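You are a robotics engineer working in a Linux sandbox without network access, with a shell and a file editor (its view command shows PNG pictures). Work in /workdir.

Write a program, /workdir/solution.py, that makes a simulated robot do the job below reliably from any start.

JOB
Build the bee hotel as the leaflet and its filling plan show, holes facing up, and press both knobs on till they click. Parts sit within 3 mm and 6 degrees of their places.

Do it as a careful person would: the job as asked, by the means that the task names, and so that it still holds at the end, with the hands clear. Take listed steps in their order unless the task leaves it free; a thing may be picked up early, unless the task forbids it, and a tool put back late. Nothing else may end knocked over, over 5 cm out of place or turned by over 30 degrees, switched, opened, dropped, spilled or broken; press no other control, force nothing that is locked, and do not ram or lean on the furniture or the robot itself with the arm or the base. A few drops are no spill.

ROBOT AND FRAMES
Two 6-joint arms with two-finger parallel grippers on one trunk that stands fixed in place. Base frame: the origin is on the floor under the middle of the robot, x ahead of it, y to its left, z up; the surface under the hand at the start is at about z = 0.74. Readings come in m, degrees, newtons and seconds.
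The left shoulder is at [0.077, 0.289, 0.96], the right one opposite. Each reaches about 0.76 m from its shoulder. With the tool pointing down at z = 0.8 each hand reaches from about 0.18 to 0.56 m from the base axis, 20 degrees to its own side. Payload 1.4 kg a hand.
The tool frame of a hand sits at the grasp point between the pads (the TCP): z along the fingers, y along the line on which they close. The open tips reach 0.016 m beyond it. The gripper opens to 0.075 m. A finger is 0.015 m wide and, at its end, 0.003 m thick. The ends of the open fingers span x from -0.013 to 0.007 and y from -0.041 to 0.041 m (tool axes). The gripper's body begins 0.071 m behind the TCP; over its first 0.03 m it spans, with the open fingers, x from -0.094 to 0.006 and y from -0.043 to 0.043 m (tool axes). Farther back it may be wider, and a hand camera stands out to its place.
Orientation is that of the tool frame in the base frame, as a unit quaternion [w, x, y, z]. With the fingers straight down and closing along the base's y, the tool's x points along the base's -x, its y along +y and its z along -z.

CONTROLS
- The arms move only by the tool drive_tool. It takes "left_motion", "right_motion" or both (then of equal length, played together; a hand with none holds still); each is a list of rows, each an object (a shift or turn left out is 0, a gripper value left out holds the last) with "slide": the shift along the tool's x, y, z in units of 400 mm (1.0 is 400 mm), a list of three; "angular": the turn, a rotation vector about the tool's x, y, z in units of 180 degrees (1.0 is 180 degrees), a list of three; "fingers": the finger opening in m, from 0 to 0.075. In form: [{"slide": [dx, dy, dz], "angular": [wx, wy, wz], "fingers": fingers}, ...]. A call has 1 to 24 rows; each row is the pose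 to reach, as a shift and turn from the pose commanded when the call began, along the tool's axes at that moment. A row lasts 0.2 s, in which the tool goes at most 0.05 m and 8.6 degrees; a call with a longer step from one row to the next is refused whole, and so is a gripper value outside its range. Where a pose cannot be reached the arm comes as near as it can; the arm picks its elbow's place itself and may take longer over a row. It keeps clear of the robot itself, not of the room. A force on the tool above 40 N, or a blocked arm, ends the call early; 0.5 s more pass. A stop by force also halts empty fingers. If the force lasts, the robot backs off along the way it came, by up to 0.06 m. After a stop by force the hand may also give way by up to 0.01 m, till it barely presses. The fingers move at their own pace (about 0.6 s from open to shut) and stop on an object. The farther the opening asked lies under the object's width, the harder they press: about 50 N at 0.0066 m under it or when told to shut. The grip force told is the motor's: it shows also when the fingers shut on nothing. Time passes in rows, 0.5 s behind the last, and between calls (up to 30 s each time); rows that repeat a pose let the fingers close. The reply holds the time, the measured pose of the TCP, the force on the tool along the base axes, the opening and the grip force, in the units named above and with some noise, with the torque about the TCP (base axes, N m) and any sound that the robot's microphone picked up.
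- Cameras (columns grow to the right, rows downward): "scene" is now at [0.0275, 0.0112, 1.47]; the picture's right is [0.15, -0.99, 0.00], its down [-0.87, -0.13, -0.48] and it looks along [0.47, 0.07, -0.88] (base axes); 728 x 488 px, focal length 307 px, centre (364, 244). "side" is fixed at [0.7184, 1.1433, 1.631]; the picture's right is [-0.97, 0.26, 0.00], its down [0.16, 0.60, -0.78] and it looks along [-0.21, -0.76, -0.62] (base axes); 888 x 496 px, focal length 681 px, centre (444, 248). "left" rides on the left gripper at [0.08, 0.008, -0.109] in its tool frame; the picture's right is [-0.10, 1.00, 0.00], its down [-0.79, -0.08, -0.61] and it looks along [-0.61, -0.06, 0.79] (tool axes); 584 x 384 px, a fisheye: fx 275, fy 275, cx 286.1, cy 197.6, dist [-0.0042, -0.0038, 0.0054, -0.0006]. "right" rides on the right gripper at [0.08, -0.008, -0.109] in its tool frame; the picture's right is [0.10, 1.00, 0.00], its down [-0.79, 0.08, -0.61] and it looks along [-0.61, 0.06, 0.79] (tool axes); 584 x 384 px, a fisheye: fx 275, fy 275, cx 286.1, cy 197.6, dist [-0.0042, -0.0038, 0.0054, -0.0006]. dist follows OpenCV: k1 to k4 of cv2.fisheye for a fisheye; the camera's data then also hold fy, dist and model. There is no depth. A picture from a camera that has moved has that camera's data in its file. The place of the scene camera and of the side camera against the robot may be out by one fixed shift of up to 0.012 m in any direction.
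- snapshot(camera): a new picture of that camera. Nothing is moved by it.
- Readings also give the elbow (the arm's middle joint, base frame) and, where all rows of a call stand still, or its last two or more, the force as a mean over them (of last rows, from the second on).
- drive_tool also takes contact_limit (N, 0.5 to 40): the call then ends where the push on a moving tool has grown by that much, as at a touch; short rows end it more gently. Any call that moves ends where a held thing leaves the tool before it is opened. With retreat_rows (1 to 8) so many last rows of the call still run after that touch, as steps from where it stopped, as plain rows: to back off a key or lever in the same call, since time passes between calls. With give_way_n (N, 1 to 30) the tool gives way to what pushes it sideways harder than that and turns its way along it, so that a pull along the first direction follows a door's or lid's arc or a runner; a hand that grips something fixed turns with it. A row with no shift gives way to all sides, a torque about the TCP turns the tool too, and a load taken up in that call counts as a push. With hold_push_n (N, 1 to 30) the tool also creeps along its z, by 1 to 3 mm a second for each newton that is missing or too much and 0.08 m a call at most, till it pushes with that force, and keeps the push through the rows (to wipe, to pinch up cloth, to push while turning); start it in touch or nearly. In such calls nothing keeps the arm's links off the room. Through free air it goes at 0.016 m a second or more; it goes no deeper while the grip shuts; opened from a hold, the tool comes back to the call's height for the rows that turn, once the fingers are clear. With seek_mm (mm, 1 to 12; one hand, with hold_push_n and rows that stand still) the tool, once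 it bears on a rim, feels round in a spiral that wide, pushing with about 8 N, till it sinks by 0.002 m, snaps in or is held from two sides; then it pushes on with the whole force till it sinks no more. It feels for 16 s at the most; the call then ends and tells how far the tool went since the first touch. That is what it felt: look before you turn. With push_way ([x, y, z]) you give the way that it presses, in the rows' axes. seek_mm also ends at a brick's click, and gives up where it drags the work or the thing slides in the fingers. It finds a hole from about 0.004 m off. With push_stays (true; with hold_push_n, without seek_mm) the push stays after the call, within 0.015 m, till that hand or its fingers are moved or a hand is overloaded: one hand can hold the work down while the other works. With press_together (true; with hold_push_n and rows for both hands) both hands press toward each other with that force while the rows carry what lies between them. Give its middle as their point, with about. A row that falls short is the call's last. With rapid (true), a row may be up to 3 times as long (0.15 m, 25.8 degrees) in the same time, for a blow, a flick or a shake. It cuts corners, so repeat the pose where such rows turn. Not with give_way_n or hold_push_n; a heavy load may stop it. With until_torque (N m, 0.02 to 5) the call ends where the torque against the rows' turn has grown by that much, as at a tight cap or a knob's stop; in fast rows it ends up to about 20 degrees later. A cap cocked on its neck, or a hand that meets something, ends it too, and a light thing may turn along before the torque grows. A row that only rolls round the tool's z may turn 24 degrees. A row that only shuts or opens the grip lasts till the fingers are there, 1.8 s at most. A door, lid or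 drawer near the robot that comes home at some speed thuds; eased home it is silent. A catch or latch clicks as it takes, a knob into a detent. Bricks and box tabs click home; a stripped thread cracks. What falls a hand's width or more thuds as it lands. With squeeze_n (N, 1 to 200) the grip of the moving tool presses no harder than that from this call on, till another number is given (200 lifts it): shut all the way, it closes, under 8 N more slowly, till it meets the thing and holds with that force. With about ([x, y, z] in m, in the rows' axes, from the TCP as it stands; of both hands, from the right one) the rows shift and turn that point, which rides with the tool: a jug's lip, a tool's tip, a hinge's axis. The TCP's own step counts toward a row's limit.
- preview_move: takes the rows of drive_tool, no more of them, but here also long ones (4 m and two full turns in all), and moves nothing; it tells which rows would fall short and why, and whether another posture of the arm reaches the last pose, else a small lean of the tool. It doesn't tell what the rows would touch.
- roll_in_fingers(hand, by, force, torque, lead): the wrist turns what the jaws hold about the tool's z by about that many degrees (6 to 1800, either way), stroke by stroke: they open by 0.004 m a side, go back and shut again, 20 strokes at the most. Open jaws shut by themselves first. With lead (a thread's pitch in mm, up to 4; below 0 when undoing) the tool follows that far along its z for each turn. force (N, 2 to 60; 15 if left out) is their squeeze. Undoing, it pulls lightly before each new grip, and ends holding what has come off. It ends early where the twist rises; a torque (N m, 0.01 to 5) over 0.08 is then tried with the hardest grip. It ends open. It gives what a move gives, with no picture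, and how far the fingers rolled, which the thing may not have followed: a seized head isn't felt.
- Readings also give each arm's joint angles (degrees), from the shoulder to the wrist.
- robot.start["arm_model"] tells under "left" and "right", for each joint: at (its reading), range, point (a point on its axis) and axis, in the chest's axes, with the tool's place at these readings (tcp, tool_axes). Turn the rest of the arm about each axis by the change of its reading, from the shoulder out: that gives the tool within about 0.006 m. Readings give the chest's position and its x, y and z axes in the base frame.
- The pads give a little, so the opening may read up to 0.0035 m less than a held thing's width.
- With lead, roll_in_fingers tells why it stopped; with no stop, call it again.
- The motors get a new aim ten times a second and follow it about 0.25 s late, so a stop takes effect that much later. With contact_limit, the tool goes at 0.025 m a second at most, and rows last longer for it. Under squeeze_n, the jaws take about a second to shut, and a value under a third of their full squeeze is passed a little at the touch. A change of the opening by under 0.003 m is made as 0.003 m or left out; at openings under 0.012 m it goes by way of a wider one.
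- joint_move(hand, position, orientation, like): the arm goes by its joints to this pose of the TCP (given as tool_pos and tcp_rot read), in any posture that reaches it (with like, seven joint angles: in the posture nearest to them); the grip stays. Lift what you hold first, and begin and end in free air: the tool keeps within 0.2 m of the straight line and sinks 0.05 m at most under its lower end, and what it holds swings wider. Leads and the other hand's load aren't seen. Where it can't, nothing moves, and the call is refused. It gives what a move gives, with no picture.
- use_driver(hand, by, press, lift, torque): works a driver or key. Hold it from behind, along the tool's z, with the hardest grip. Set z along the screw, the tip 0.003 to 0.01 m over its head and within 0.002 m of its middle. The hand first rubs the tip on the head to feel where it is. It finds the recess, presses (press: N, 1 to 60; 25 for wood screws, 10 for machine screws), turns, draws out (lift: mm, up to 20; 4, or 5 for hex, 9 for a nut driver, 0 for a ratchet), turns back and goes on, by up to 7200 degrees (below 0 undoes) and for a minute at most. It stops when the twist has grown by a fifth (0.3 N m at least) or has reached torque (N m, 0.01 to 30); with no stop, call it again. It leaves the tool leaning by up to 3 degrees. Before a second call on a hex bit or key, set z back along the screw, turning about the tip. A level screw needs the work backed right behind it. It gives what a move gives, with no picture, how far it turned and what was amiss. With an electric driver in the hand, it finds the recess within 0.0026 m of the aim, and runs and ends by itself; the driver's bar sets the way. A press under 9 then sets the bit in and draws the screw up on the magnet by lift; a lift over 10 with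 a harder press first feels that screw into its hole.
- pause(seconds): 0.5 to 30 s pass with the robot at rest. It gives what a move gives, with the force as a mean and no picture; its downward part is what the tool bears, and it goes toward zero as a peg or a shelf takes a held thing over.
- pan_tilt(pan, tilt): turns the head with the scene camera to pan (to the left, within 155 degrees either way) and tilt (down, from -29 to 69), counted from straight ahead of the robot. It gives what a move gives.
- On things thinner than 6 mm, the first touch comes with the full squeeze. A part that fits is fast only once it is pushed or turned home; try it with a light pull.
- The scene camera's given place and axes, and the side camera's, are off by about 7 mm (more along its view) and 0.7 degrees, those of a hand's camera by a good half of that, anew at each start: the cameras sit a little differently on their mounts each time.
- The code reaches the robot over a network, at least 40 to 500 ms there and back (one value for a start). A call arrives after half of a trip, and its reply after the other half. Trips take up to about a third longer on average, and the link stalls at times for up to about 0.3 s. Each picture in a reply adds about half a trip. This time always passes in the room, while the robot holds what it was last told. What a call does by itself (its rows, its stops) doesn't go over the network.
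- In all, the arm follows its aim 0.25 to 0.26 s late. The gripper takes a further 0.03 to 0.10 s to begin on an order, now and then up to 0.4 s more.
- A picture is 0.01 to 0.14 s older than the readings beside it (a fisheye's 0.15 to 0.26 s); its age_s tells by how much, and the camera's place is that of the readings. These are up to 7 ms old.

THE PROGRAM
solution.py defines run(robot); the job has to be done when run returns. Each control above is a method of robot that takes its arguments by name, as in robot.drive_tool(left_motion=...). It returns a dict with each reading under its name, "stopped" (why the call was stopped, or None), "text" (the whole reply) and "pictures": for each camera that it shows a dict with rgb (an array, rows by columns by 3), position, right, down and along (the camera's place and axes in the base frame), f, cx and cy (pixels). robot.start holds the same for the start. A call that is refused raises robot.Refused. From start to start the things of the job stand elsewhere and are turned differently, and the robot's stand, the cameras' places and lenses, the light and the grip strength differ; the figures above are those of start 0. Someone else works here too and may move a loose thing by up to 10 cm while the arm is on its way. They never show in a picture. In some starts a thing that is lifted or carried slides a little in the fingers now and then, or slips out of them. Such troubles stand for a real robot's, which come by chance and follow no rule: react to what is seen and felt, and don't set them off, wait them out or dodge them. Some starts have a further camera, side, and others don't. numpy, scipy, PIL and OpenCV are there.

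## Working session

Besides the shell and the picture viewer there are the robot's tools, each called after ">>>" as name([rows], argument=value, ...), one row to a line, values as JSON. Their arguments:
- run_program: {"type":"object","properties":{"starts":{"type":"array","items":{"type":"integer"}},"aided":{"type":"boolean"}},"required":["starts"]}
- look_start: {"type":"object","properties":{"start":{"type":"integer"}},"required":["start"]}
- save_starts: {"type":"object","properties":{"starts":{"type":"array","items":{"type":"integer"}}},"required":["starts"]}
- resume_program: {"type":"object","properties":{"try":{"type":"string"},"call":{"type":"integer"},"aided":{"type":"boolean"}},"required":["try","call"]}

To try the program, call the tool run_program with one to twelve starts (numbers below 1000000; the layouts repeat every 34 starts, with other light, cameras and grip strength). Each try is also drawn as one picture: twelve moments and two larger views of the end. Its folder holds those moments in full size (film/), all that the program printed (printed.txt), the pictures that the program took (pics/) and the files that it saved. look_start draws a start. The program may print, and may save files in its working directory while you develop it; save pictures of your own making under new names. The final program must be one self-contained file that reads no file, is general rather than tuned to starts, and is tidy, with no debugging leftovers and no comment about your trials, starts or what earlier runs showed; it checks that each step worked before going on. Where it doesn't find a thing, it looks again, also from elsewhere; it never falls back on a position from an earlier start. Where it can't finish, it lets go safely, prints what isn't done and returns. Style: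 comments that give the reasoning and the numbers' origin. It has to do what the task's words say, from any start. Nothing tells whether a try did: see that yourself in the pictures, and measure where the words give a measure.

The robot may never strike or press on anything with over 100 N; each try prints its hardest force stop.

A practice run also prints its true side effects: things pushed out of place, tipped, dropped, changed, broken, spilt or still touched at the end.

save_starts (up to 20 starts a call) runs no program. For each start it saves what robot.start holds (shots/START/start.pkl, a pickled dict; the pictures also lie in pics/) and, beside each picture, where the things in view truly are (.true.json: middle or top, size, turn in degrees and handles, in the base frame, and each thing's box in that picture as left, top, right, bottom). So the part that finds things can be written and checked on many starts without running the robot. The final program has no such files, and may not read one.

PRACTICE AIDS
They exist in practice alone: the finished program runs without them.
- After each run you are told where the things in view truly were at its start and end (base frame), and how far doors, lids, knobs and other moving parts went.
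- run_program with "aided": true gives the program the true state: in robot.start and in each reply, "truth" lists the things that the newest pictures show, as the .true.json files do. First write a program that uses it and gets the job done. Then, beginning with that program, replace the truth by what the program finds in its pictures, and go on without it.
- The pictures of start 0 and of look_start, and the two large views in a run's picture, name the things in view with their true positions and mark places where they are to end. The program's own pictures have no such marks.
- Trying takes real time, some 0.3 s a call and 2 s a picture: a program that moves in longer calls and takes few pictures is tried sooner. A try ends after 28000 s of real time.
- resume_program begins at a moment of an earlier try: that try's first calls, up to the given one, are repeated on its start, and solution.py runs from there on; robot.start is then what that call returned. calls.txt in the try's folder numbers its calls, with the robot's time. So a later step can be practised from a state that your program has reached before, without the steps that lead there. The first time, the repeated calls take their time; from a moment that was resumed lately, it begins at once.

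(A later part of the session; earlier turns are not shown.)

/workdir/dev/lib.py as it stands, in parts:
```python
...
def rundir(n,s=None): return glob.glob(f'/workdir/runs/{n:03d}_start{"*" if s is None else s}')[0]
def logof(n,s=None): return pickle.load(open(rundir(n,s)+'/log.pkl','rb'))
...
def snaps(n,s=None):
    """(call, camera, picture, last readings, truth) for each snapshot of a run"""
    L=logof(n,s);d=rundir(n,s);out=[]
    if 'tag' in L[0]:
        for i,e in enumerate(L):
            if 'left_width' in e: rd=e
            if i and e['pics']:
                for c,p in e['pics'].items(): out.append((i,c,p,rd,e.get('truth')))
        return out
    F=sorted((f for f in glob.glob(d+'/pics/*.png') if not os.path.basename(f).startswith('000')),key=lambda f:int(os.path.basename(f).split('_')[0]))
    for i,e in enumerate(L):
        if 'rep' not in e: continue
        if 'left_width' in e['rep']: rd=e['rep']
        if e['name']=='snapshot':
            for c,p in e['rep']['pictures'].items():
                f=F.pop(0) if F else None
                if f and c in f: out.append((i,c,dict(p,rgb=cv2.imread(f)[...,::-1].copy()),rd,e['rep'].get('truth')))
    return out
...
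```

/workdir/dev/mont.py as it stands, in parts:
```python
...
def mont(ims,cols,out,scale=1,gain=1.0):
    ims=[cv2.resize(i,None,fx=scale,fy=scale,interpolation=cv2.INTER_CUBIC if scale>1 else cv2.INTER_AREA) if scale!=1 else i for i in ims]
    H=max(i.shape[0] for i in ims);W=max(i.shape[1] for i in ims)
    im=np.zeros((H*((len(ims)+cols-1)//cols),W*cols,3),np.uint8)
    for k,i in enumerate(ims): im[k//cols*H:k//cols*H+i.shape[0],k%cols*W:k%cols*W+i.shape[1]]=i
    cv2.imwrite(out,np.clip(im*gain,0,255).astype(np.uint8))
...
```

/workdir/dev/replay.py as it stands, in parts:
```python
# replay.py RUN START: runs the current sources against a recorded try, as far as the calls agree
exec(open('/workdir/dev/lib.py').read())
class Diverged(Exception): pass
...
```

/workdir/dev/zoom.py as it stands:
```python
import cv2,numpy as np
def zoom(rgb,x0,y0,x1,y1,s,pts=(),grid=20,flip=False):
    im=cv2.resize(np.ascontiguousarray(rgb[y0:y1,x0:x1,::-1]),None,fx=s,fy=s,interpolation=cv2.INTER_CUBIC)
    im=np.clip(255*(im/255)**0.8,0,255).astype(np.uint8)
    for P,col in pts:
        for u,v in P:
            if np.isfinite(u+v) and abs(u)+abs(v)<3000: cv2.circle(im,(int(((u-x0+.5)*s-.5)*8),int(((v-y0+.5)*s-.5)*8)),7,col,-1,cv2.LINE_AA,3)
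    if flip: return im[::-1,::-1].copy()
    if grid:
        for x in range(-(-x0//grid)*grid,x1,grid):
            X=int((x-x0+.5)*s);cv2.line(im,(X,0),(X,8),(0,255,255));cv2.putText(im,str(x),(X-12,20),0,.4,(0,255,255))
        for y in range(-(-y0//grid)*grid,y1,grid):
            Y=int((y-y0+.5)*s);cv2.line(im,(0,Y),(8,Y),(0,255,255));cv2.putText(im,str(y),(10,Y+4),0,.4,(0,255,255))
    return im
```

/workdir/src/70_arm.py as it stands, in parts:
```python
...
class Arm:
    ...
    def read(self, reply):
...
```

>>> run_program(starts=[35,38], aided=true)

```text
start 35: the program ran to its end; ended at 966 s after 351 calls; force stops 0; side effects: bh guard is still touched; picture: runs/012_start35/film.png
truly, at the start (base frame, m): long divider middle [0.269, -0.308, 0.776], turned -91.0 degrees; short divider middle [0.355, -0.309, 0.776], turned -91.0 degrees; long divider middle [0.312, -0.309, 0.776], turned -91.0 degrees; short divider middle [0.398, -0.31, 0.776], turned -91.0 degrees; drilled block middle [0.459, -0.395, 0.782], turned -94.0 degrees; clay block middle [0.528, 0.144, 0.782], turned -167.0 degrees; drilled block middle [0.284, -0.454, 0.782], turned 148.0 degrees; reed bundle middle [0.379, -0.441, 0.782], turned 81.0 degrees; drilled log middle [0.531, -0.228, 0.783], turned 73.0 degrees; reed bundle middle [0.527, -0.432, 0.782], turned 102.0 degrees; drilled log middle [0.563, 0.343, 0.783], turned -137.0 degrees; reed bundle middle [0.516, -0.302, 0.782], turned -76.0 degrees; drilled block middle [0.38, 0.48, 0.782], turned -143.0 degrees; bird guard middle [0.369, 0.217, 0.754], turned -90.0 degrees; red knob middle [0.51, 0.27, 0.751], turned 100.0 degrees; red knob middle [0.271, 0.4, 0.751], turned 170.0 degrees
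truly, at the end (base frame, m): long divider middle [0.438, -0.05, 0.778], turned -90.0 degrees; short divider middle [0.41, -0.021, 0.778], turned -1.0 degrees; long divider middle [0.381, -0.05, 0.778], turned 90.0 degrees; short divider middle [0.41, -0.079, 0.778], turned 0.0 degrees; drilled block middle [0.353, -0.109, 0.79], turned 0.0 degrees; clay block middle [0.353, -0.048, 0.79], turned 180.0 degrees; drilled block middle [0.469, -0.108, 0.79], turned -90.0 degrees; reed bundle middle [0.467, -0.05, 0.79], turned -136.0 degrees; drilled log middle [0.409, -0.05, 0.79], turned 51.0 degrees; reed bundle middle [0.41, -0.109, 0.79], turned 144.0 degrees; drilled log middle [0.467, 0.008, 0.791], turned -170.0 degrees; reed bundle middle [0.41, 0.009, 0.79], turned 46.0 degrees; drilled block middle [0.351, 0.008, 0.79], turned 90.0 degrees; bird guard middle [0.405, -0.051, 0.897], turned -91.0 degrees; red knob middle [0.51, 0.27, 0.751], turned 100.0 degrees; red knob middle [0.271, 0.4, 0.751], turned 170.0 degrees
could not take log 2
could not put in guard

start 38: the program crashed; ended at 1013 s after 370 calls; force stops 0; side effects: bh knob1 is still touched; picture: runs/012_start38/film.png
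truly, at the start (base frame, m): long divider middle [0.278, -0.296, 0.776], turned -104.0 degrees; short divider middle [0.361, -0.317, 0.776], turned -104.0 degrees; long divider middle [0.319, -0.306, 0.776], turned -104.0 degrees; short divider middle [0.403, -0.327, 0.776], turned -104.0 degrees; drilled block middle [0.583, -0.384, 0.782], turned -158.0 degrees; clay block middle [0.497, 0.255, 0.782], turned 110.0 degrees; drilled block middle [0.492, -0.305, 0.782], turned -100.0 degrees; reed bundle middle [0.364, -0.473, 0.782], turned 156.0 degrees; drilled log middle [0.266, -0.024, 0.783], turned -100.0 degrees; reed bundle middle [0.48, -0.159, 0.782], turned -88.0 degrees; drilled log middle [0.376, 0.445, 0.783], turned 113.0 degrees; reed bundle middle [0.575, -0.186, 0.782], turned 84.0 degrees; drilled block middle [0.644, 0.336, 0.782], turned -72.0 degrees; bird guard middle [0.33, 0.255, 0.754], turned -92.0 degrees; red knob middle [0.5, 0.438, 0.751], turned -24.0 degrees; red knob middle [0.242, 0.454, 0.751], turned 160.0 degrees
truly, at the end (base frame, m): long divider middle [0.438, 0.0, 0.778], turned -90.0 degrees; short divider middle [0.409, 0.029, 0.778], turned 179.0 degrees; long divider middle [0.38, 0.001, 0.778], turned -90.0 degrees; short divider middle [0.41, -0.028, 0.778], turned 180.0 degrees; drilled block middle [0.352, -0.058, 0.79], turned -90.0 degrees; clay block middle [0.352, 0.001, 0.79], turned 0.0 degrees; drilled block middle [0.352, 0.058, 0.79], turned 0.0 degrees; reed bundle middle [0.467, 0.0, 0.79], turned -58.0 degrees; drilled log middle [0.409, 0.0, 0.79], turned 41.0 degrees; reed bundle middle [0.41, -0.058, 0.79], turned -144.0 degrees; drilled log middle [0.467, 0.057, 0.79], turned 76.0 degrees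; reed bundle middle [0.41, 0.058, 0.79], turned 162.0 degrees; drilled block middle [0.467, -0.058, 0.79], turned -90.0 degrees; bird guard middle [0.41, -0.001, 0.859], turned -90.0 degrees; red knob middle [0.5, 0.438, 0.751], turned -24.0 degrees; red knob middle [0.41, 0.106, 0.869], turned 97.0 degrees
Traceback (most recent call last):
  File "solution.py", line 1479, in run
    try: _run(rec)
         ~~~~^^^^^
  File "solution.py", line 1445, in run
    Builder(robot).build()
    ~~~~~~~~~~~~~~~~~~~~^^
  File "solution.py", line 1433, in build
    if not self.deliver(arm, part, seat):
           ~~~~~~~~~~~~^^^^^^^^^^^^^^^^^
  File "solution.py", line 1404, in deliver
    lead_through([last, [0, 0, height(), 0, 0, 0]], 0.03)
    ~~~~~~~~~~~~^^^^^^^^^^^^^^^^^^^^^^^^^^^^^^^^^^^^^^^^^
  File "solution.py", line 1358, in lead_through
    return arm.follow(arm.angles_for(tools(steps)), top, force=-force * UP, touching=True)
           ~~~~~~~~~~^^^^^^^^^^^^^^^^^^^^^^^^^^^^^^^^^^^^^^^^^^^^^^^^^^^^^^^^^^^^^^^^^^^^^
  File "solution.py", line 1029, in follow
    return self.send(aims, opening)
           ~~~~~~~~~^^^^^^^^^^^^^^^
  File "solution.py", line 1039, in send
    self.read(self.robot.drive_tool(**{self.hand + "_motion": rows}))
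              ~~~~~~~~~~~~~~~~~~~~~^^^^^^^^^^^^^^^^^^^^^^^^^^^^^^^^^
  File "solution.py", line 1469, in call
    try: rep = f(**kw)
               ~^^^^^^
Refused: row 1 steps farther than a row can; nothing moved
```

```bash
cd /workdir && python3 dev/show.py 12 38 | cut -c1-150
```

```text
8 p1s leaflet:0.87 plan:0.93 house:0.82 rack:0.86 guard:0.96 clay:0.97 reeds1:0.89 reeds2:0.92 reeds3:0.86 log1:0.99 log2:0.84 block1:0.91 block2:0.98
11 p2l left:0.99 house:0.86 log2:0.93 clay:0.86
16 p3r right:0.96 house:0.86 reeds3:0.85
19 choose long 2 hand=1 pitch=5.0 take=13.7 leave=13.7
22 p5r rack:0.79 long2:0.94 block2:0.93 block3:0.93
24 p6r rack:0.78 long2:0.88 reeds2:0.82
26 grip long 2 width=11.2 [-1.3 1.9 1.3 -0.5 -0.1 -0.3]
29 p7r long2:0.76 house:0.76
31 p8r long2:0.81 house:0.78
31 at long 2 [-4.1 -2.8 70.9 -13.8 2.3 0.3] force=[4.8 4.7 -0.4]
34 at long 2 [1.6 -0.9 57.6 -1.0 -0.8 -0.1] force=[-6.1 -5.3 5.2]
34 wiggle n=1
36 at long 2 [0.8 0.7 53.4 -0.0 -0.2 -0.1] force=[4.2 3.8 0.8]
37 at long 2 [0.5 1.3 30.3 0.1 0.2 -0.0] force=[0.2 0.8 1.2]
38 at long 2 [0.1 1.7 6.8 0.2 0.3 -0.1] force=[0.6 -0.4 1.9]
39 at long 2 [0.1 1.9 0.5 0.2 0.6 -0.1] force=[3.0 2.0 5.4]
40 p9r long2:0.90 house:0.78
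40 at long 2 [-0.0 0.0 0.7 -0.1 0.6 -0.1] force=[3.0 2.0 5.4]
43 p10r house:0.82 long2:0.99
43 placed long 2 [0.2 0.4 -0.1 0.4 -0.0 0.0]
46 choose long 1 hand=1 pitch=5.0 take=13.7 leave=12.3
49 p12r rack:0.72 long1:0.84
51 p13r rack:0.70 long1:0.90
53 grip long 1 width=11.2 [1.0 0.6 0.4 -0.0 0.3 -0.4]
56 p14r long1:0.92 house:0.78
58 p15r long1:0.75 house:0.79
58 at long 1 [-2.4 -3.5 71.2 -14.0 2.1 0.2] force=[5.2 5.1 -0.5]
61 at long 1 [-0.6 2.1 42.6 0.2 0.0 0.0] force=[-9.9 -8.2 -1.3]
62 at long 1 [-0.7 1.1 16.7 0.2 0.0 -0.0] force=[0.9 1.2 1.1]
63 at long 1 [-0.2 1.1 -1.3 0.2 -0.1 -0.1] force=[0.4 1.0 3.2]
64 p16r long1:0.94 house:0.69
64 at long 1 [-0.1 -0.2 -0.1 -0.0 -0.1 -0.2] force=[0.4 1.0 3.2]
67 p17r house:0.78 long1:0.98
67 placed long 1 [0.3 0.9 -0.2 0.3 0.3 -0.0]
70 choose short 2 hand=1 pitch=15.0 take=14.0 leave=9.4
73 p19r rack:0.82 short2:0.94
75 p20r rack:0.74 short2:0.91
77 grip short 2 width=11.2 [0.5 1.1 1.2 -0.3 -0.1 0.0]
80 p21r short2:0.99 house:0.83
82 p22r short2:0.72 house:0.87
82 at short 2 [2.4 -2.4 67.8 -0.5 -2.6 -0.2] force=[3.2 1.8 1.2]
84 at short 2 [-0.8 -0.2 39.6 -0.0 0.1 -0.1] force=[-1.4 -0.8 1.9]
85 at short 2 [-1.1 -0.7 14.3 -0.1 0.2 -0.2] force=[-2.3 -0.8 1.0]
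86 at short 2 [-0.0 0.6 -0.2 0.1 0.1 -0.3] force=[1.4 0.7 5.2]
87 p23r short2:0.94 house:0.86
87 at short 2 [0.7 0.3 -0.2 0.1 -0.0 -0.1] force=[1.4 0.7 5.2]
90 p24r house:0.91 short2:0.95
90 placed short 2 [0.0 -0.1 -0.0 -0.0 -0.0 0.1]
93 choose short 1 hand=1 pitch=15.0 take=14.0 leave=9.2
96 p26r rack:0.76 short1:0.90
98 p27r rack:0.71 short1:0.95
100 grip short 1 width=11.2 [-0.4 1.1 -0.1 -0.2 -0.1 -0.0]
103 p28r short1:0.81 house:0.87
105 p29r short1:0.70 house:0.87
105 at short 1 [2.7 -0.3 71.2 -0.2 -2.6 0.0] force=[4.6 5.8 0.3]
107 at short 1 [-0.8 0.3 39.0 0.2 0.0 -0.1] force=[-0.4 2.0 2.4]
108 at short 1 [-0.5 0.7 15.2 0.3 0.0 -0.0] force=[-0.7 1.5 2.4]
109 at short 1 [-0.5 0.5 -1.5 0.3 -0.0 -0.1] force=[-0.4 0.5 3.7]
110 p30r short1:0.97 house:0.86
110 at short 1 [1.4 -0.2 -0.6 0.3 -0.1 -0.2] force=[-0.4 0.5 3.7]
113 p31r house:0.88 short1:0.97
113 placed short 1 [0.0 0.5 -0.0 -0.5 -0.0 -0.0]
116 choose clay hand=0 pitch=15.0 take=14.0 leave=14.0
119 p33l clay:0.95 log1:1.00 knob2:0.93 block1:0.93
121 p34l clay:0.94
123 grip clay width=43.6 [1.9 0.2 1.8 0.1 0.6 0.1]
127 p35l clay:0.94 house:0.75
129 p36l clay:0.96 house:0.75
129 at clay [3.6 -2.3 73.9 -6.5 -6.7 -0.2] force=[3.6 -5.0 -1.7]
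131 at clay [-1.9 0.7 37.9 -0.2 0.4 0.3] force=[-0.2 -0.7 -2.6]
132 at clay [-0.9 -0.0 12.6 -0.0 0.6 0.3] force=[-0.2 -0.1 -0.1]
133 at clay [-0.6 0.5 -0.2 -0.0 0.4 0.5] force=[1.6 -1.0 3.5]
134 p37l clay:0.90 house:0.77
134 at clay [-0.1 0.7 -0.1 -0.0 0.4 0.1] force=[1.6 -1.0 3.5]
137 p38l house:0.80 clay:0.93
137 placed clay [-0.6 -0.1 -0.5 0.0 -0.4 -0.1]
140 choose block 2 hand=1 pitch=15.0 take=14.0 leave=14.0
143 p40r block2:0.92
145 p41r block2:0.91
147 grip block 2 width=43.6 [2.5 -0.9 1.2 -0.0 0.4 0.2]
151 p42r block2:0.86 house:0.74
153 p43r block2:0.79 house:0.83
153 at block 2 [2.1 4.8 73.3 6.6 -7.1 0.8] force=[3.8 5.5 -0.2]
155 at block 2 [-2.7 -0.1 38.8 0.5 0.3 0.3] force=[-5.1 -5.1 -2.2]
156 at block 2 [-1.3 0.7 14.6 0.2 0.4 0.2] force=[-0.8 0.3 1.0]
157 at block 2 [-1.6 0.7 -0.0 0.4 0.4 0.1] force=[1.4 1.4 4.1]
158 p44r block2:0.79 house:0.66
158 at block 2 [-0.3 0.9 0.4 0.3 0.3 0.1] force=[1.4 1.4 4.1]
161 p45r house:0.83 block2:0.87
161 placed block 2 [0.1 -0.2 0.3 -0.1 -0.1 0.0]
164 choose block 3 hand=1 pitch=15.0 take=14.0 leave=14.0
167 p47r block3:0.93
169 p48r block3:0.92
171 grip block 3 width=43.6 [1.3 1.0 4.0 -0.1 0.3 0.1]
174 p49r block3:0.93 house:0.72
176 p50r block3:0.91 house:0.76
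176 at block 3 [2.6 -3.3 72.4 -7.2 -6.8 -0.0] force=[1.0 0.6 0.7]
178 at block 3 [-1.5 0.6 37.9 -0.1 0.0 -0.1] force=[-3.3 -1.2 -0.5]
179 at block 3 [-0.7 0.2 14.2 -0.3 0.0 -0.1] force=[-0.8 0.0 1.5]
180 at block 3 [-0.2 0.5 0.2 -0.1 0.0 -0.1] force=[1.8 1.5 5.0]
181 p51r block3:0.87 house:0.73
181 at block 3 [1.0 -0.1 -0.0 -0.3 -0.1 -0.2] force=[1.8 1.5 5.0]
184 p52r house:0.79 block3:0.87
184 placed block 3 [-0.3 -0.3 -0.1 0.4 -0.2 -0.3]
187 choose block 1 hand=0 pitch=32.0 take=13.5 leave=13.5
190 p54l block1:0.93
192 p55l block1:0.86
194 grip block 1 width=43.6 [1.1 -0.1 3.2 0.1 0.2 0.2]
197 p56l block1:0.85 house:0.82
199 p57l block1:0.85 house:0.69
199 at block 1 [1.5 -5.8 74.2 -7.1 -6.8 -0.8] force=[3.9 -4.8 -1.4]
201 at block 1 [-0.5 -3.8 58.4 -1.5 -0.6 -0.3] force=[-7.2 7.7 4.8]
201 wiggle n=1
203 at block 1 [-0.4 -1.4 51.5 0.2 -0.2 -0.2] force=[8.8 -7.2 -2.4]
204 at block 1 [-0.2 -1.1 25.2 0.2 -0.1 -0.2] force=[3.6 -4.2 1.2]
205 at block 1 [-0.8 -0.6 0.7 0.1 -0.1 -0.1] force=[-0.6 0.8 2.1]
206 p58l block1:0.81 house:0.68
206 at block 1 [-0.0 0.6 0.5 0.1 -0.2 -0.1] force=[-0.6 0.8 2.1]
209 p59l house:0.80 block1:0.94
209 placed block 1 [0.0 0.3 -0.1 -0.2 -0.1 -0.2]
212 choose log 1 hand=0 pitch=15.0 take=14.0 leave=14.0
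214 p61l log1:1.00 knob1:1.00
216 p62l log1:0.99
218 grip log 1 width=41.9 [1.7 0.3 1.7 -0.1 0.4 -0.0]
221 p63l log1:0.87 house:0.75
223 p64l log1:0.95* house:0.78
223 at log 1 [3.9 -3.6 73.0 -7.1 -5.9 -0.5] force=[6.0 -4.3 -0.1]
226 at log 1 [-0.9 1.7 37.9 0.4 -0.2 -0.0] force=[-5.4 4.8 -1.7]
227 at log 1 [0.2 -0.0 14.4 0.5 -0.2 -0.0] force=[0.6 0.4 1.6]
228 at log 1 [0.5 -0.5 -1.6 0.5 -0.0 -0.0] force=[2.0 0.1 4.4]
229 p65l log1:1.00 house:0.69
229 at log 1 [0.9 -0.4 -0.9 0.4 -0.1 0.1] force=[2.0 0.1 4.4]
232 p66l house:0.83 log1:0.98
232 placed log 1 [-0.0 -0.0 -0.2 0.2 0.0 -0.0]
235 choose log 2 hand=0 pitch=15.0 take=14.0 leave=14.0
239 p68l log2:0.98
241 p69l log2:0.96
243 grip log 2 width=41.9 [0.4 -0.1 1.5 0.1 0.1 -0.1]
247 p70l log2:0.88 house:0.88
249 p71l log2:0.86 house:0.87
249 at log 2 [3.8 -2.2 74.4 -6.7 -6.9 -0.5] force=[4.7 -5.2 0.2]
252 at log 2 [-0.8 2.0 38.8 -0.1 -0.1 -0.0] force=[-5.3 6.1 -1.4]
253 at log 2 [0.1 -0.1 14.5 0.1 -0.0 -0.1] force=[-0.3 -0.2 1.4]
254 at log 2 [0.1 -0.5 -0.4 -0.0 -0.0 -0.1] force=[-0.4 1.4 4.0]
255 p72l log2:1.00 house:0.81
255 at log 2 [1.0 -0.3 0.1 -0.1 0.0 -0.1] force=[-0.4 1.4 4.0]
258 p73l house:0.88 log2:1.00
258 placed log 2 [0.0 0.2 -0.1 -0.2 0.1 0.0]
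261 choose reeds 1 hand=1 pitch=24.0 take=13.7 leave=9.3
263 p75r reeds1:0.79
265 p76r reeds1:0.75
267 grip reeds 1 width=42.2 [1.8 -1.5 1.9 0.1 0.3 0.2]
271 p77r reeds1:0.63 house:0.58
273 p78r reeds1:0.68 house:0.64
273 at reeds 1 [3.2 3.3 74.9 6.9 -6.4 0.5] force=[5.0 4.0 0.1]
276 at reeds 1 [-1.9 -0.2 38.4 0.0 0.0 0.3] force=[-4.8 -3.4 -0.9]
277 at reeds 1 [-2.2 0.4 12.1 -0.1 0.4 0.2] force=[0.6 0.4 1.3]
278 at reeds 1 [-0.8 0.9 -1.5 -0.0 0.1 0.3] force=[1.1 -0.9 4.2]
279 p79r reeds1:0.61 house:0.59
279 at reeds 1 [-3.1 1.1 -3.7 -0.3 0.4 0.1] force=[1.1 -0.9 4.2]
282 p80r house:0.65 reeds1:0.64
282 placed reeds 1 [-0.6 0.6 -0.6 -0.8 -0.9 -0.0]
285 choose reeds 2 hand=1 pitch=15.0 take=14.0 leave=6.1
288 p82r reeds2:0.75
290 p83r reeds2:0.71
292 grip reeds 2 width=42.6 [0.4 0.5 3.3 -0.0 0.2 0.0]
295 p84r reeds2:0.69* house:0.69
297 p85r reeds2:0.65 house:0.58
297 at reeds 2 [1.5 2.7 72.4 6.5 -6.8 0.4] force=[4.9 5.0 -0.8]
300 at reeds 2 [-1.4 -1.3 38.5 0.1 -0.1 -0.2] force=[-5.4 -5.5 -1.6]
301 at reeds 2 [-1.5 -0.2 13.1 -0.2 0.2 -0.1] force=[-0.9 -1.7 0.9]
302 at reeds 2 [-1.6 -0.1 -1.3 -0.2 0.2 -0.1] force=[-0.4 -0.6 3.6]
303 p86r reeds2:0.85 house:0.66
303 at reeds 2 [-0.7 0.4 -1.4 -0.3 0.2 -0.1] force=[-0.4 -0.6 3.6]
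306 p87r house:0.61 reeds2:0.60
306 placed reeds 2 [-0.1 -0.1 -0.1 0.1 -0.4 -0.0]
309 choose reeds 3 hand=1 pitch=32.0 take=13.5 leave=5.9
312 p89r reeds3:0.80
314 p90r reeds3:0.78
316 grip reeds 3 width=42.2 [2.9 1.0 1.4 -0.4 0.5 0.3]
319 p91r reeds3:0.66 house:0.78
321 p92r reeds3:0.63 house:0.75
321 at reeds 3 [3.8 -5.2 72.0 -7.2 -6.9 -0.6] force=[0.8 0.8 2.0]
323 at reeds 3 [-0.9 -0.2 39.2 -0.4 -0.2 -0.0] force=[-1.9 0.7 1.2]
324 at reeds 3 [-0.9 -0.7 13.8 -0.1 0.3 0.0] force=[-2.3 -1.3 0.9]
325 at reeds 3 [0.5 -0.5 -0.6 -0.2 0.3 -0.1] force=[0.8 1.2 5.7]
326 p93r reeds3:0.63 house:0.89
326 at reeds 3 [0.3 -0.5 -0.3 -0.2 0.3 -0.1] force=[0.8 1.2 5.7]
329 p94r house:0.82 reeds3:0.77
329 placed reeds 3 [0.2 0.2 0.3 -0.3 0.1 -0.0]
332 choose guard hand=0 pitch=15.0 take=14.0 leave=14.0
335 p96l guard:0.84
337 p97l guard:0.79
339 grip guard width=15.2 [0.1 -0.7 1.0 0.2 -0.1 -0.1]
342 p98l guard:0.76 house:0.62
344 p99l guard:0.76 house:0.65
344 at guard [0.1 -0.2 34.6 0.1 -0.3 -0.0] force=[-1.6 2.5 0.4]
345 at guard [-0.2 -1.0 18.4 -0.2 -0.3 0.1] force=[0.0 0.9 2.2]
346 at guard [-0.8 -1.2 1.4 -0.3 -0.1 -0.0] force=[5.6 -5.4 7.0]
347 p100l guard:0.68 house:0.62
347 at guard [0.8 -2.1 1.1 -0.2 -0.2 0.6] force=[5.6 -5.4 7.0]
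350 p101l house:0.62 guard:0.84*
350 placed guard [-0.3 0.2 2.1 3.5 0.1 0.5]
353 choose knob 1 hand=0 pitch=15.0 take=14.0 leave=13.8
356 p103l knob1:1.00
358 p104l knob1:1.00
360 grip knob 1 width=22.8 [0.6 -1.8 0.9 0.2 0.3 -0.1]
363 p105l knob1:0.85 house:0.70
365 p106l knob1:1.00 house:0.73
365 at knob 1 [0.2 -0.6 22.2 0.2 0.1 0.0] force=[4.4 -1.9 0.1]
366 at knob 1 [0.7 -0.8 8.5 -0.0 0.2 0.3] force=[-0.7 -0.4 2.6]
367 at knob 1 [-1.7 -2.7 -3.5 -0.6 1.0 0.2] force=[0.7 -2.0 11.9]
368 at knob 1 [-4.4 -1.7 -6.7 -0.4 1.6 0.3] force=[3.3 -2.5 21.1]
369 at knob 1 [-7.7 -0.8 -11.6 -0.1 2.7 0.1] force=[0.9 -1.2 27.7]
369 at knob 1 [-7.7 -0.8 -11.6 -0.1 2.7 0.1] force=[0.9 -1.2 27.7]
370 REFUSED row 1 steps farther than a row can; nothing moved
370 EXC Traceback (most recent call last):
  File "solution.py", line 1479, in run
    try: _run(rec)
         ~~~~^^^^^
  File "solution.py", line 1445, in run
    Builder(robot).build()
    ~~~~~~~~~~~~~~~~~~~~^^
  File "solution.py", line 1433, in build
    if not self.deliver(arm, part, seat):
           ~~~~~~~~~~~~^^^^^^^^^^^^^^^^^
  File "solution.py", line 1404, in deliver
    lead_through([last, [0, 0, height(), 0, 0, 0]], 0.03)
    ~~~~~~~~~~~~^^^^^^^^^^^^^^^^^^^^^^^^^^^^^^^^^^^^^^^^^
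  File "solution.py", line 1358, in lead_through
    return arm.follow(arm.angles_for(tools(steps)), top, force=-force * UP, touching=True)
           ~~~~~~~~~~^^^^^^^^^^^^^^^^^^^^^^^^^^^^^^^^^^^^^^^^^^^^^^^^^^^^^^^^^^^^^^^^^^^^^
  File "solution.py", line 1029, in follow
    return self.send(aims, opening)
           ~~~~~~~~~^^^^^^^^^^^^^^^
  File "solution.py", line 1039, in send
    self.read(self.robot.drive_tool(**{self.hand + "_motion": rows}))
              ~~~~~~~~~~~~~~~~~~~~~^^^^^^^^^^^^^^^^^^^^^^^^^^^^^^^^^
  File "solution.py", line 1469, in call
    try: rep = f(**kw)
               ~^^^^^^
           ~~~~~~~~~~~~^^
Refused: row 1 steps farther than a row can; nothing moved
```

View /workdir/runs/012_start38/film.png

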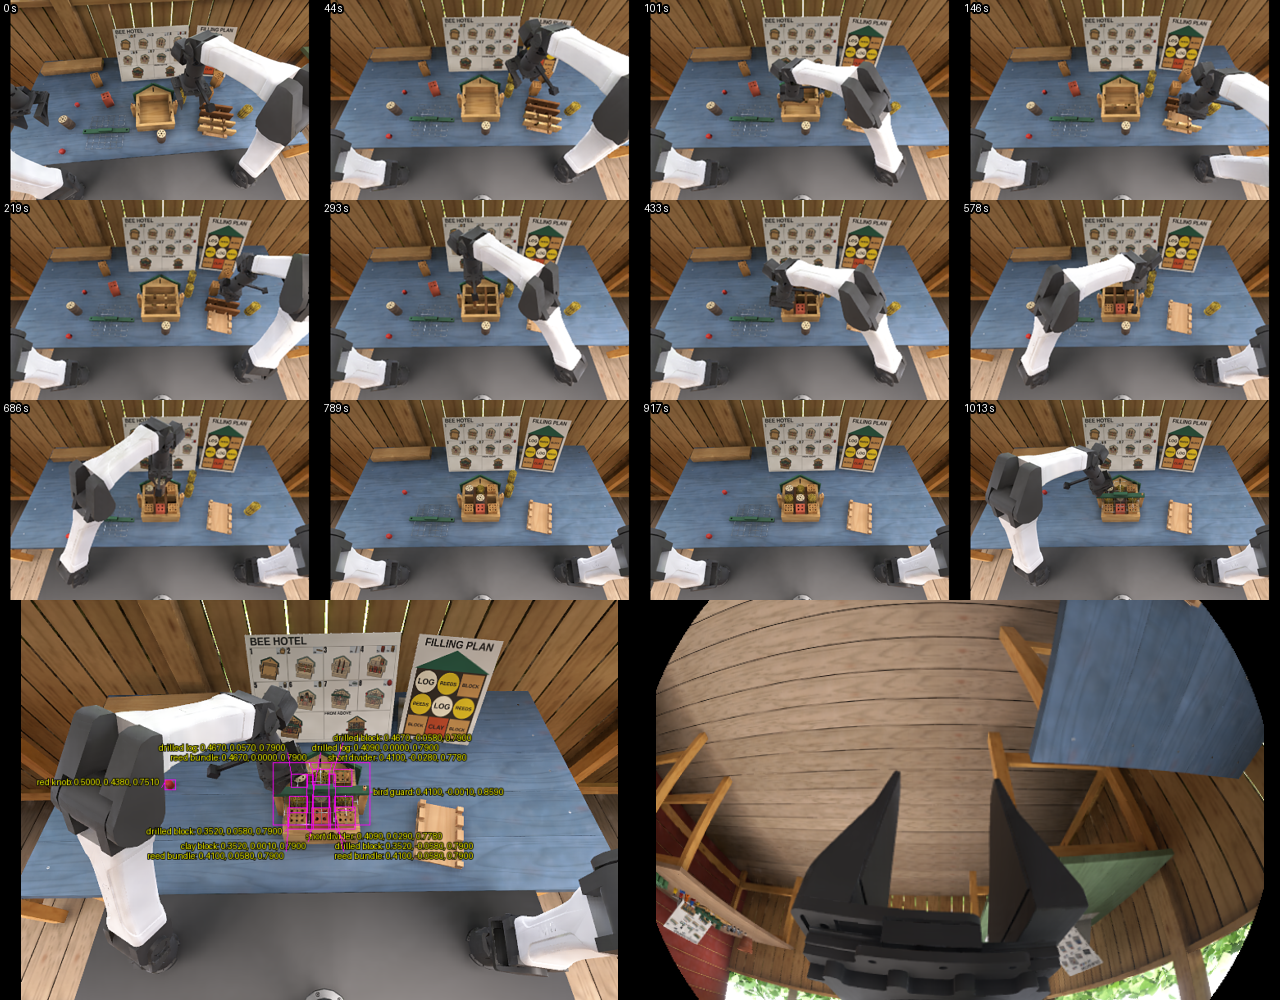

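```bash
cd /workdir && python3 dev/show.py 12 35 0 999 at,choose,grip | cut -c1-110 | awk 'NR>1' | grep -n -E "wiggle|SHORT|:0\.[0-5]|placed|sound" | cut -d: -f2- | tr '\n' ';' ; echo; cat > dev/fits.py <<'E'
# fits.py RUN START "[pics]" cols scale : pictures with their fits -> tmp/a.png
exec(open('/workdir/dev/lib.py').read())
a=sys.argv;L=logof(int(a[1]),a[2]);F=sorted((f for f in glob.glob(rundir(int(a[1]),a[2])+'/pics/*.png') if not os.path.basename(f).startswith('000')),key=lambda f:int(os.path.basename(f).split('_')[0]))
ims=[];sc=float(a[5]) if len(a)>5 else 1;raw=len(a)>6
for p in eval(a[3]):
    im=cv2.imread(F[p-1]);im=np.clip(255*(im/255)**.75,0,255).astype(np.uint8);im=cv2.resize(im,None,fx=sc,fy=sc,interpolation=cv2.INTER_CUBIC);t=str(p)
    for e in L:
        if e['name']=='note' and e['tag_']=='fit' and e['kw']['pic']==p and e['kw']['_on'] is not None and not raw:
            k=e['kw'];t+=f" {k['name'][:3]}{k['match']}"
            for (x,y),on in zip((k['_px']+.5)*sc,k['_on']): cv2.circle(im,(int(x),int(y)),1,(0,255,0) if on else (0,0,255),-1)
    if 'scene' not in F[p-1]: im=im[::-1,::-1].copy()
    cv2.putText(im,t,(2,16),0,.5,(0,255,255),1);ims.append(im)
mont(ims,int(a[4]),'/workdir/tmp/a.png')
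E
python3 - <<'E'
exec(open('/workdir/dev/lib.py').read())
L=[e for e in logof(12,38) if 'rep' in e]
T={}
for a,b in zip(L,L[1:]): T.setdefault(b['name'],[]).append(b['wall']-a['wall'])
print({k:(len(v),round(sum(v))) for k,v in T.items()},[round(logof(12,s)[0]['wall']%1e4) for s in (35,38)])
for e in L[-5:]: print({k:v for k,v in e['rep'].items() if not k.startswith(('left','right','chest','head','truth','text','pic'))},[l[:150] for l in e['rep']['text'].split('\n') if 'ound' in l or 'click' in l or 'hear' in l])
print(set(l[:100] for e in L for l in e['rep']['text'].split('\n') if 'ound' in l or 'click' in l or 'hear' in l))
print([t for t in L[-6]['rep']['truth'] if 'knob' in t['name'] or 'guard' in t['name']])
E
python3 dev/fits.py 12 38 "[77,79,85,98,99,101]" 2 1.3
```

```text
40 placed long 1 [0.8 -0.1 -0.6 0.2 0.3 0.0];64 placed long 2 [-0.4 -0.3 -0.1 -0.0 -0.6 -0.1];88 placed short 2 [0.0 0.1 -0.1 -0.1 -0.0 0.5];112 placed short 1 [-0.0 -0.9 -0.1 0.9 -0.1 -0.1];135 placed clay [0.2 0.7 0.1 -0.7 0.4 -0.2];158 placed block 1 [-0.0 -0.3 -0.1 0.3 -0.1 0.2];182 placed block 2 [0.3 -0.5 -0.1 0.3 0.4 -0.1];207 placed block 3 [0.4 -0.2 -0.3 0.2 0.6 -0.2];231 placed log 1 [-0.5 -0.1 -0.4 0.2 -0.2 0.0];239 p69r log2:0.21*;265 placed log 2 [-0.2 0.0 -0.2 0.1 -0.3 0.0];278 p80r reeds1:0.65 house:0.59;280 p81r reeds1:0.70 house:0.47;289 placed reeds 1 [-0.7 0.8 -0.4 -1.0 -1.0 -0.0];303 p87r reeds2:0.66 house:0.59;305 p88r reeds2:0.69 house:0.51;314 placed reeds 2 [0.6 -0.3 0.3 0.3 0.7 0.0];329 p95r reeds3:0.57 house:0.74;338 placed reeds 3 [0.2 -0.2 0.3 0.1 0.3 0.0];351 p101l guard:0.76 house:0.54;
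{'drive_tool': (260, 564), 'joint_move': (2, 1), 'pan_tilt': (1, 0), 'snapshot': (106, 104)} [5078, 5079]
{'stopped': None, 'taken': ''} []
{'stopped': None, 'time': 1003.7} []
{'stopped': None, 'time': 1006.0, 'heard': 'snap'} ['heard: snap']
{'stopped': None, 'time': 1009.2} []
{'stopped': None, 'time': 1012.4} []
{'heard: snap'}
[{'name': 'bird guard', 'centre': [0.41, -0.001, 0.859], 'size': [0.236, 0.178, 0.028], 'yaw': -90.0, 'tilt': 0, 'foot_top_z': [0.845, 0.873]}, {'name': 'red knob', 'centre': [0.5, 0.438, 0.751], 'size': [0.024, 0.024, 0.023], 'yaw': -24.0, 'tilt': 0, 'foot_top_z': [0.74, 0.763]}, {'name': 'red knob', 'centre': [0.41, 0.108, 0.892], 'size': [0.024, 0.024, 0.023], 'yaw': 95.0, 'tilt': 1, 'foot_top_z': [0.88, 0.904]}]
```

View /workdir/tmp/a.png

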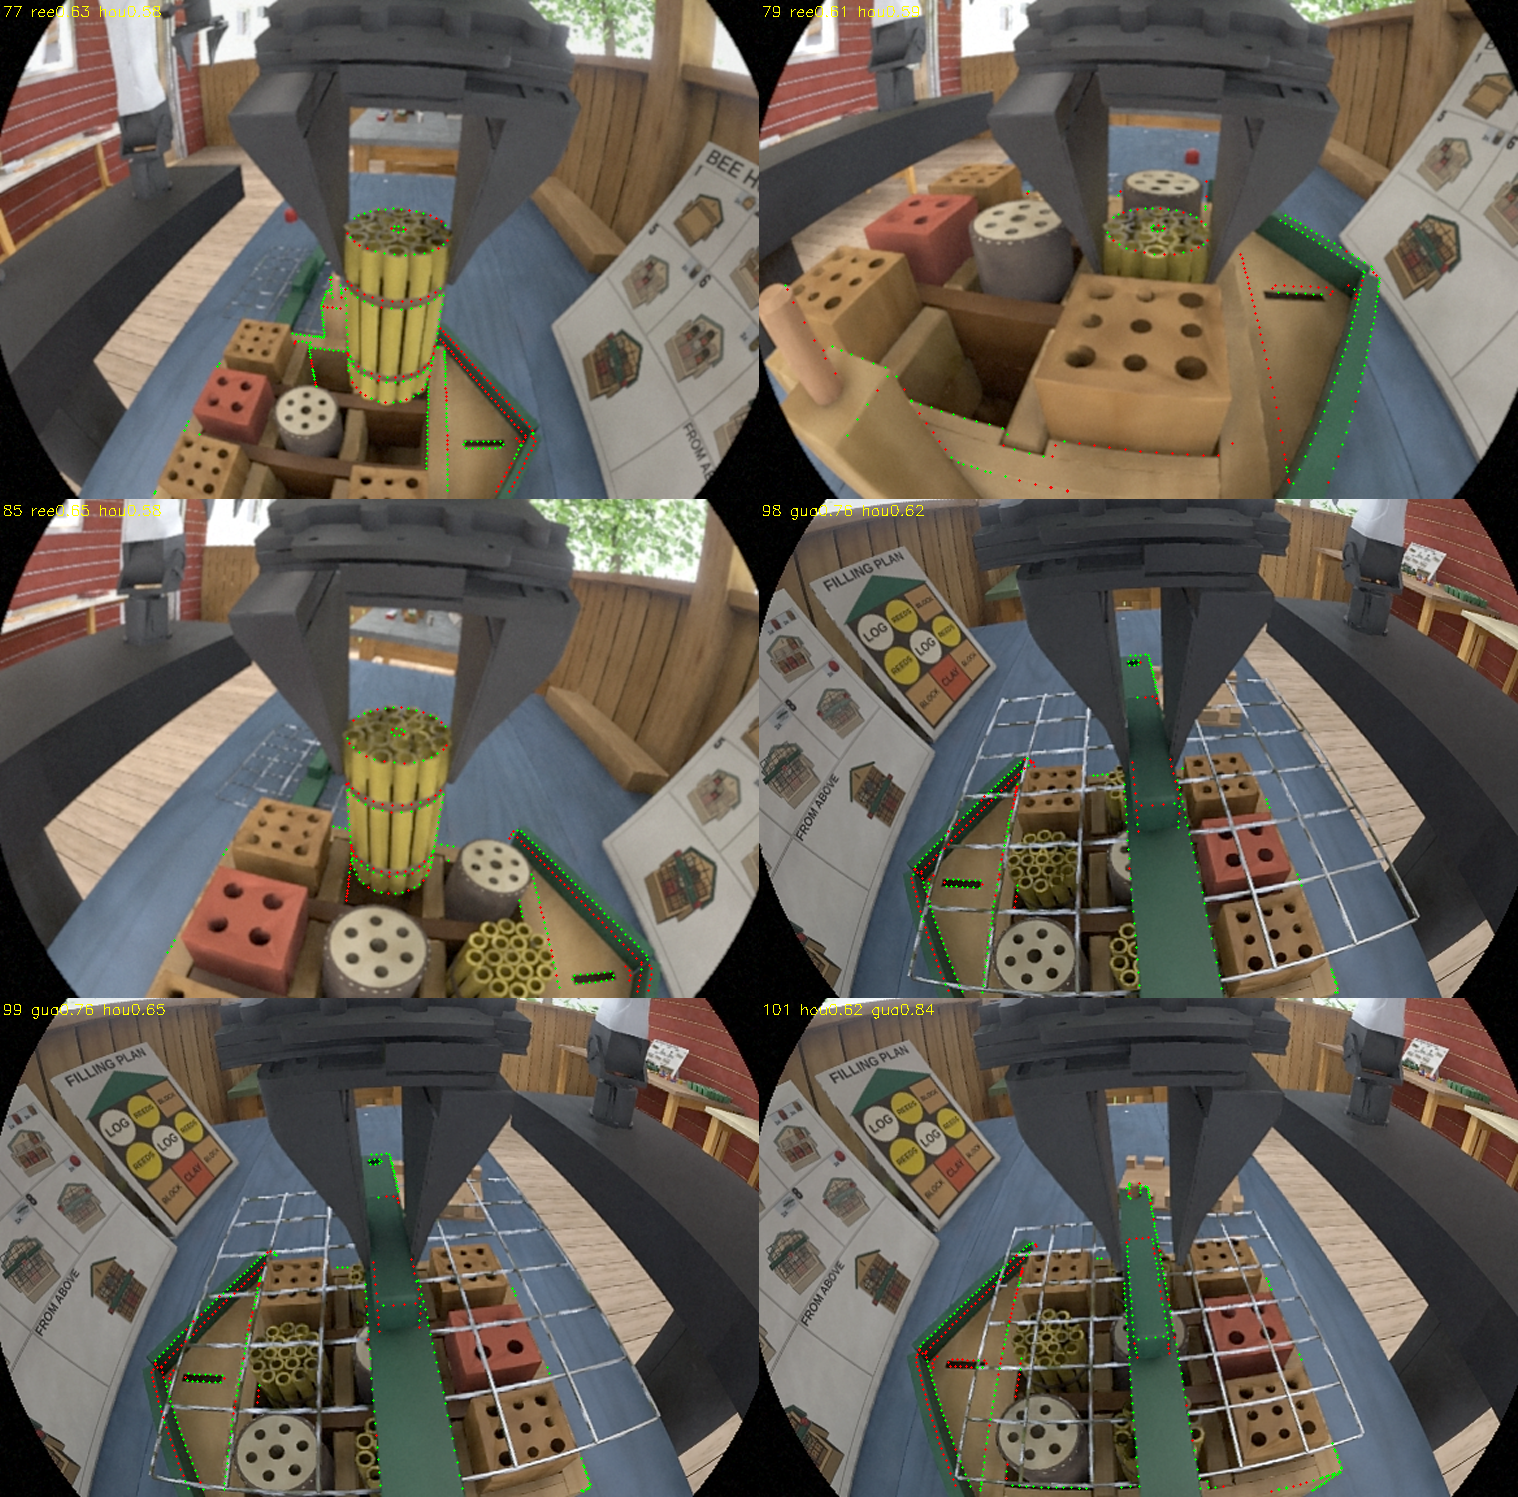

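```bash
cd /workdir && python3 dev/fits.py 12 38 "[3,10]" 1 2.4 && python3 - <<'E'
import cv2
a=cv2.imread('/workdir/tmp/a.png');cv2.imwrite('/workdir/tmp/a.png',a[[*range(330,921),*range(921+330,1843)]])
E
```

```text
(no output)
```

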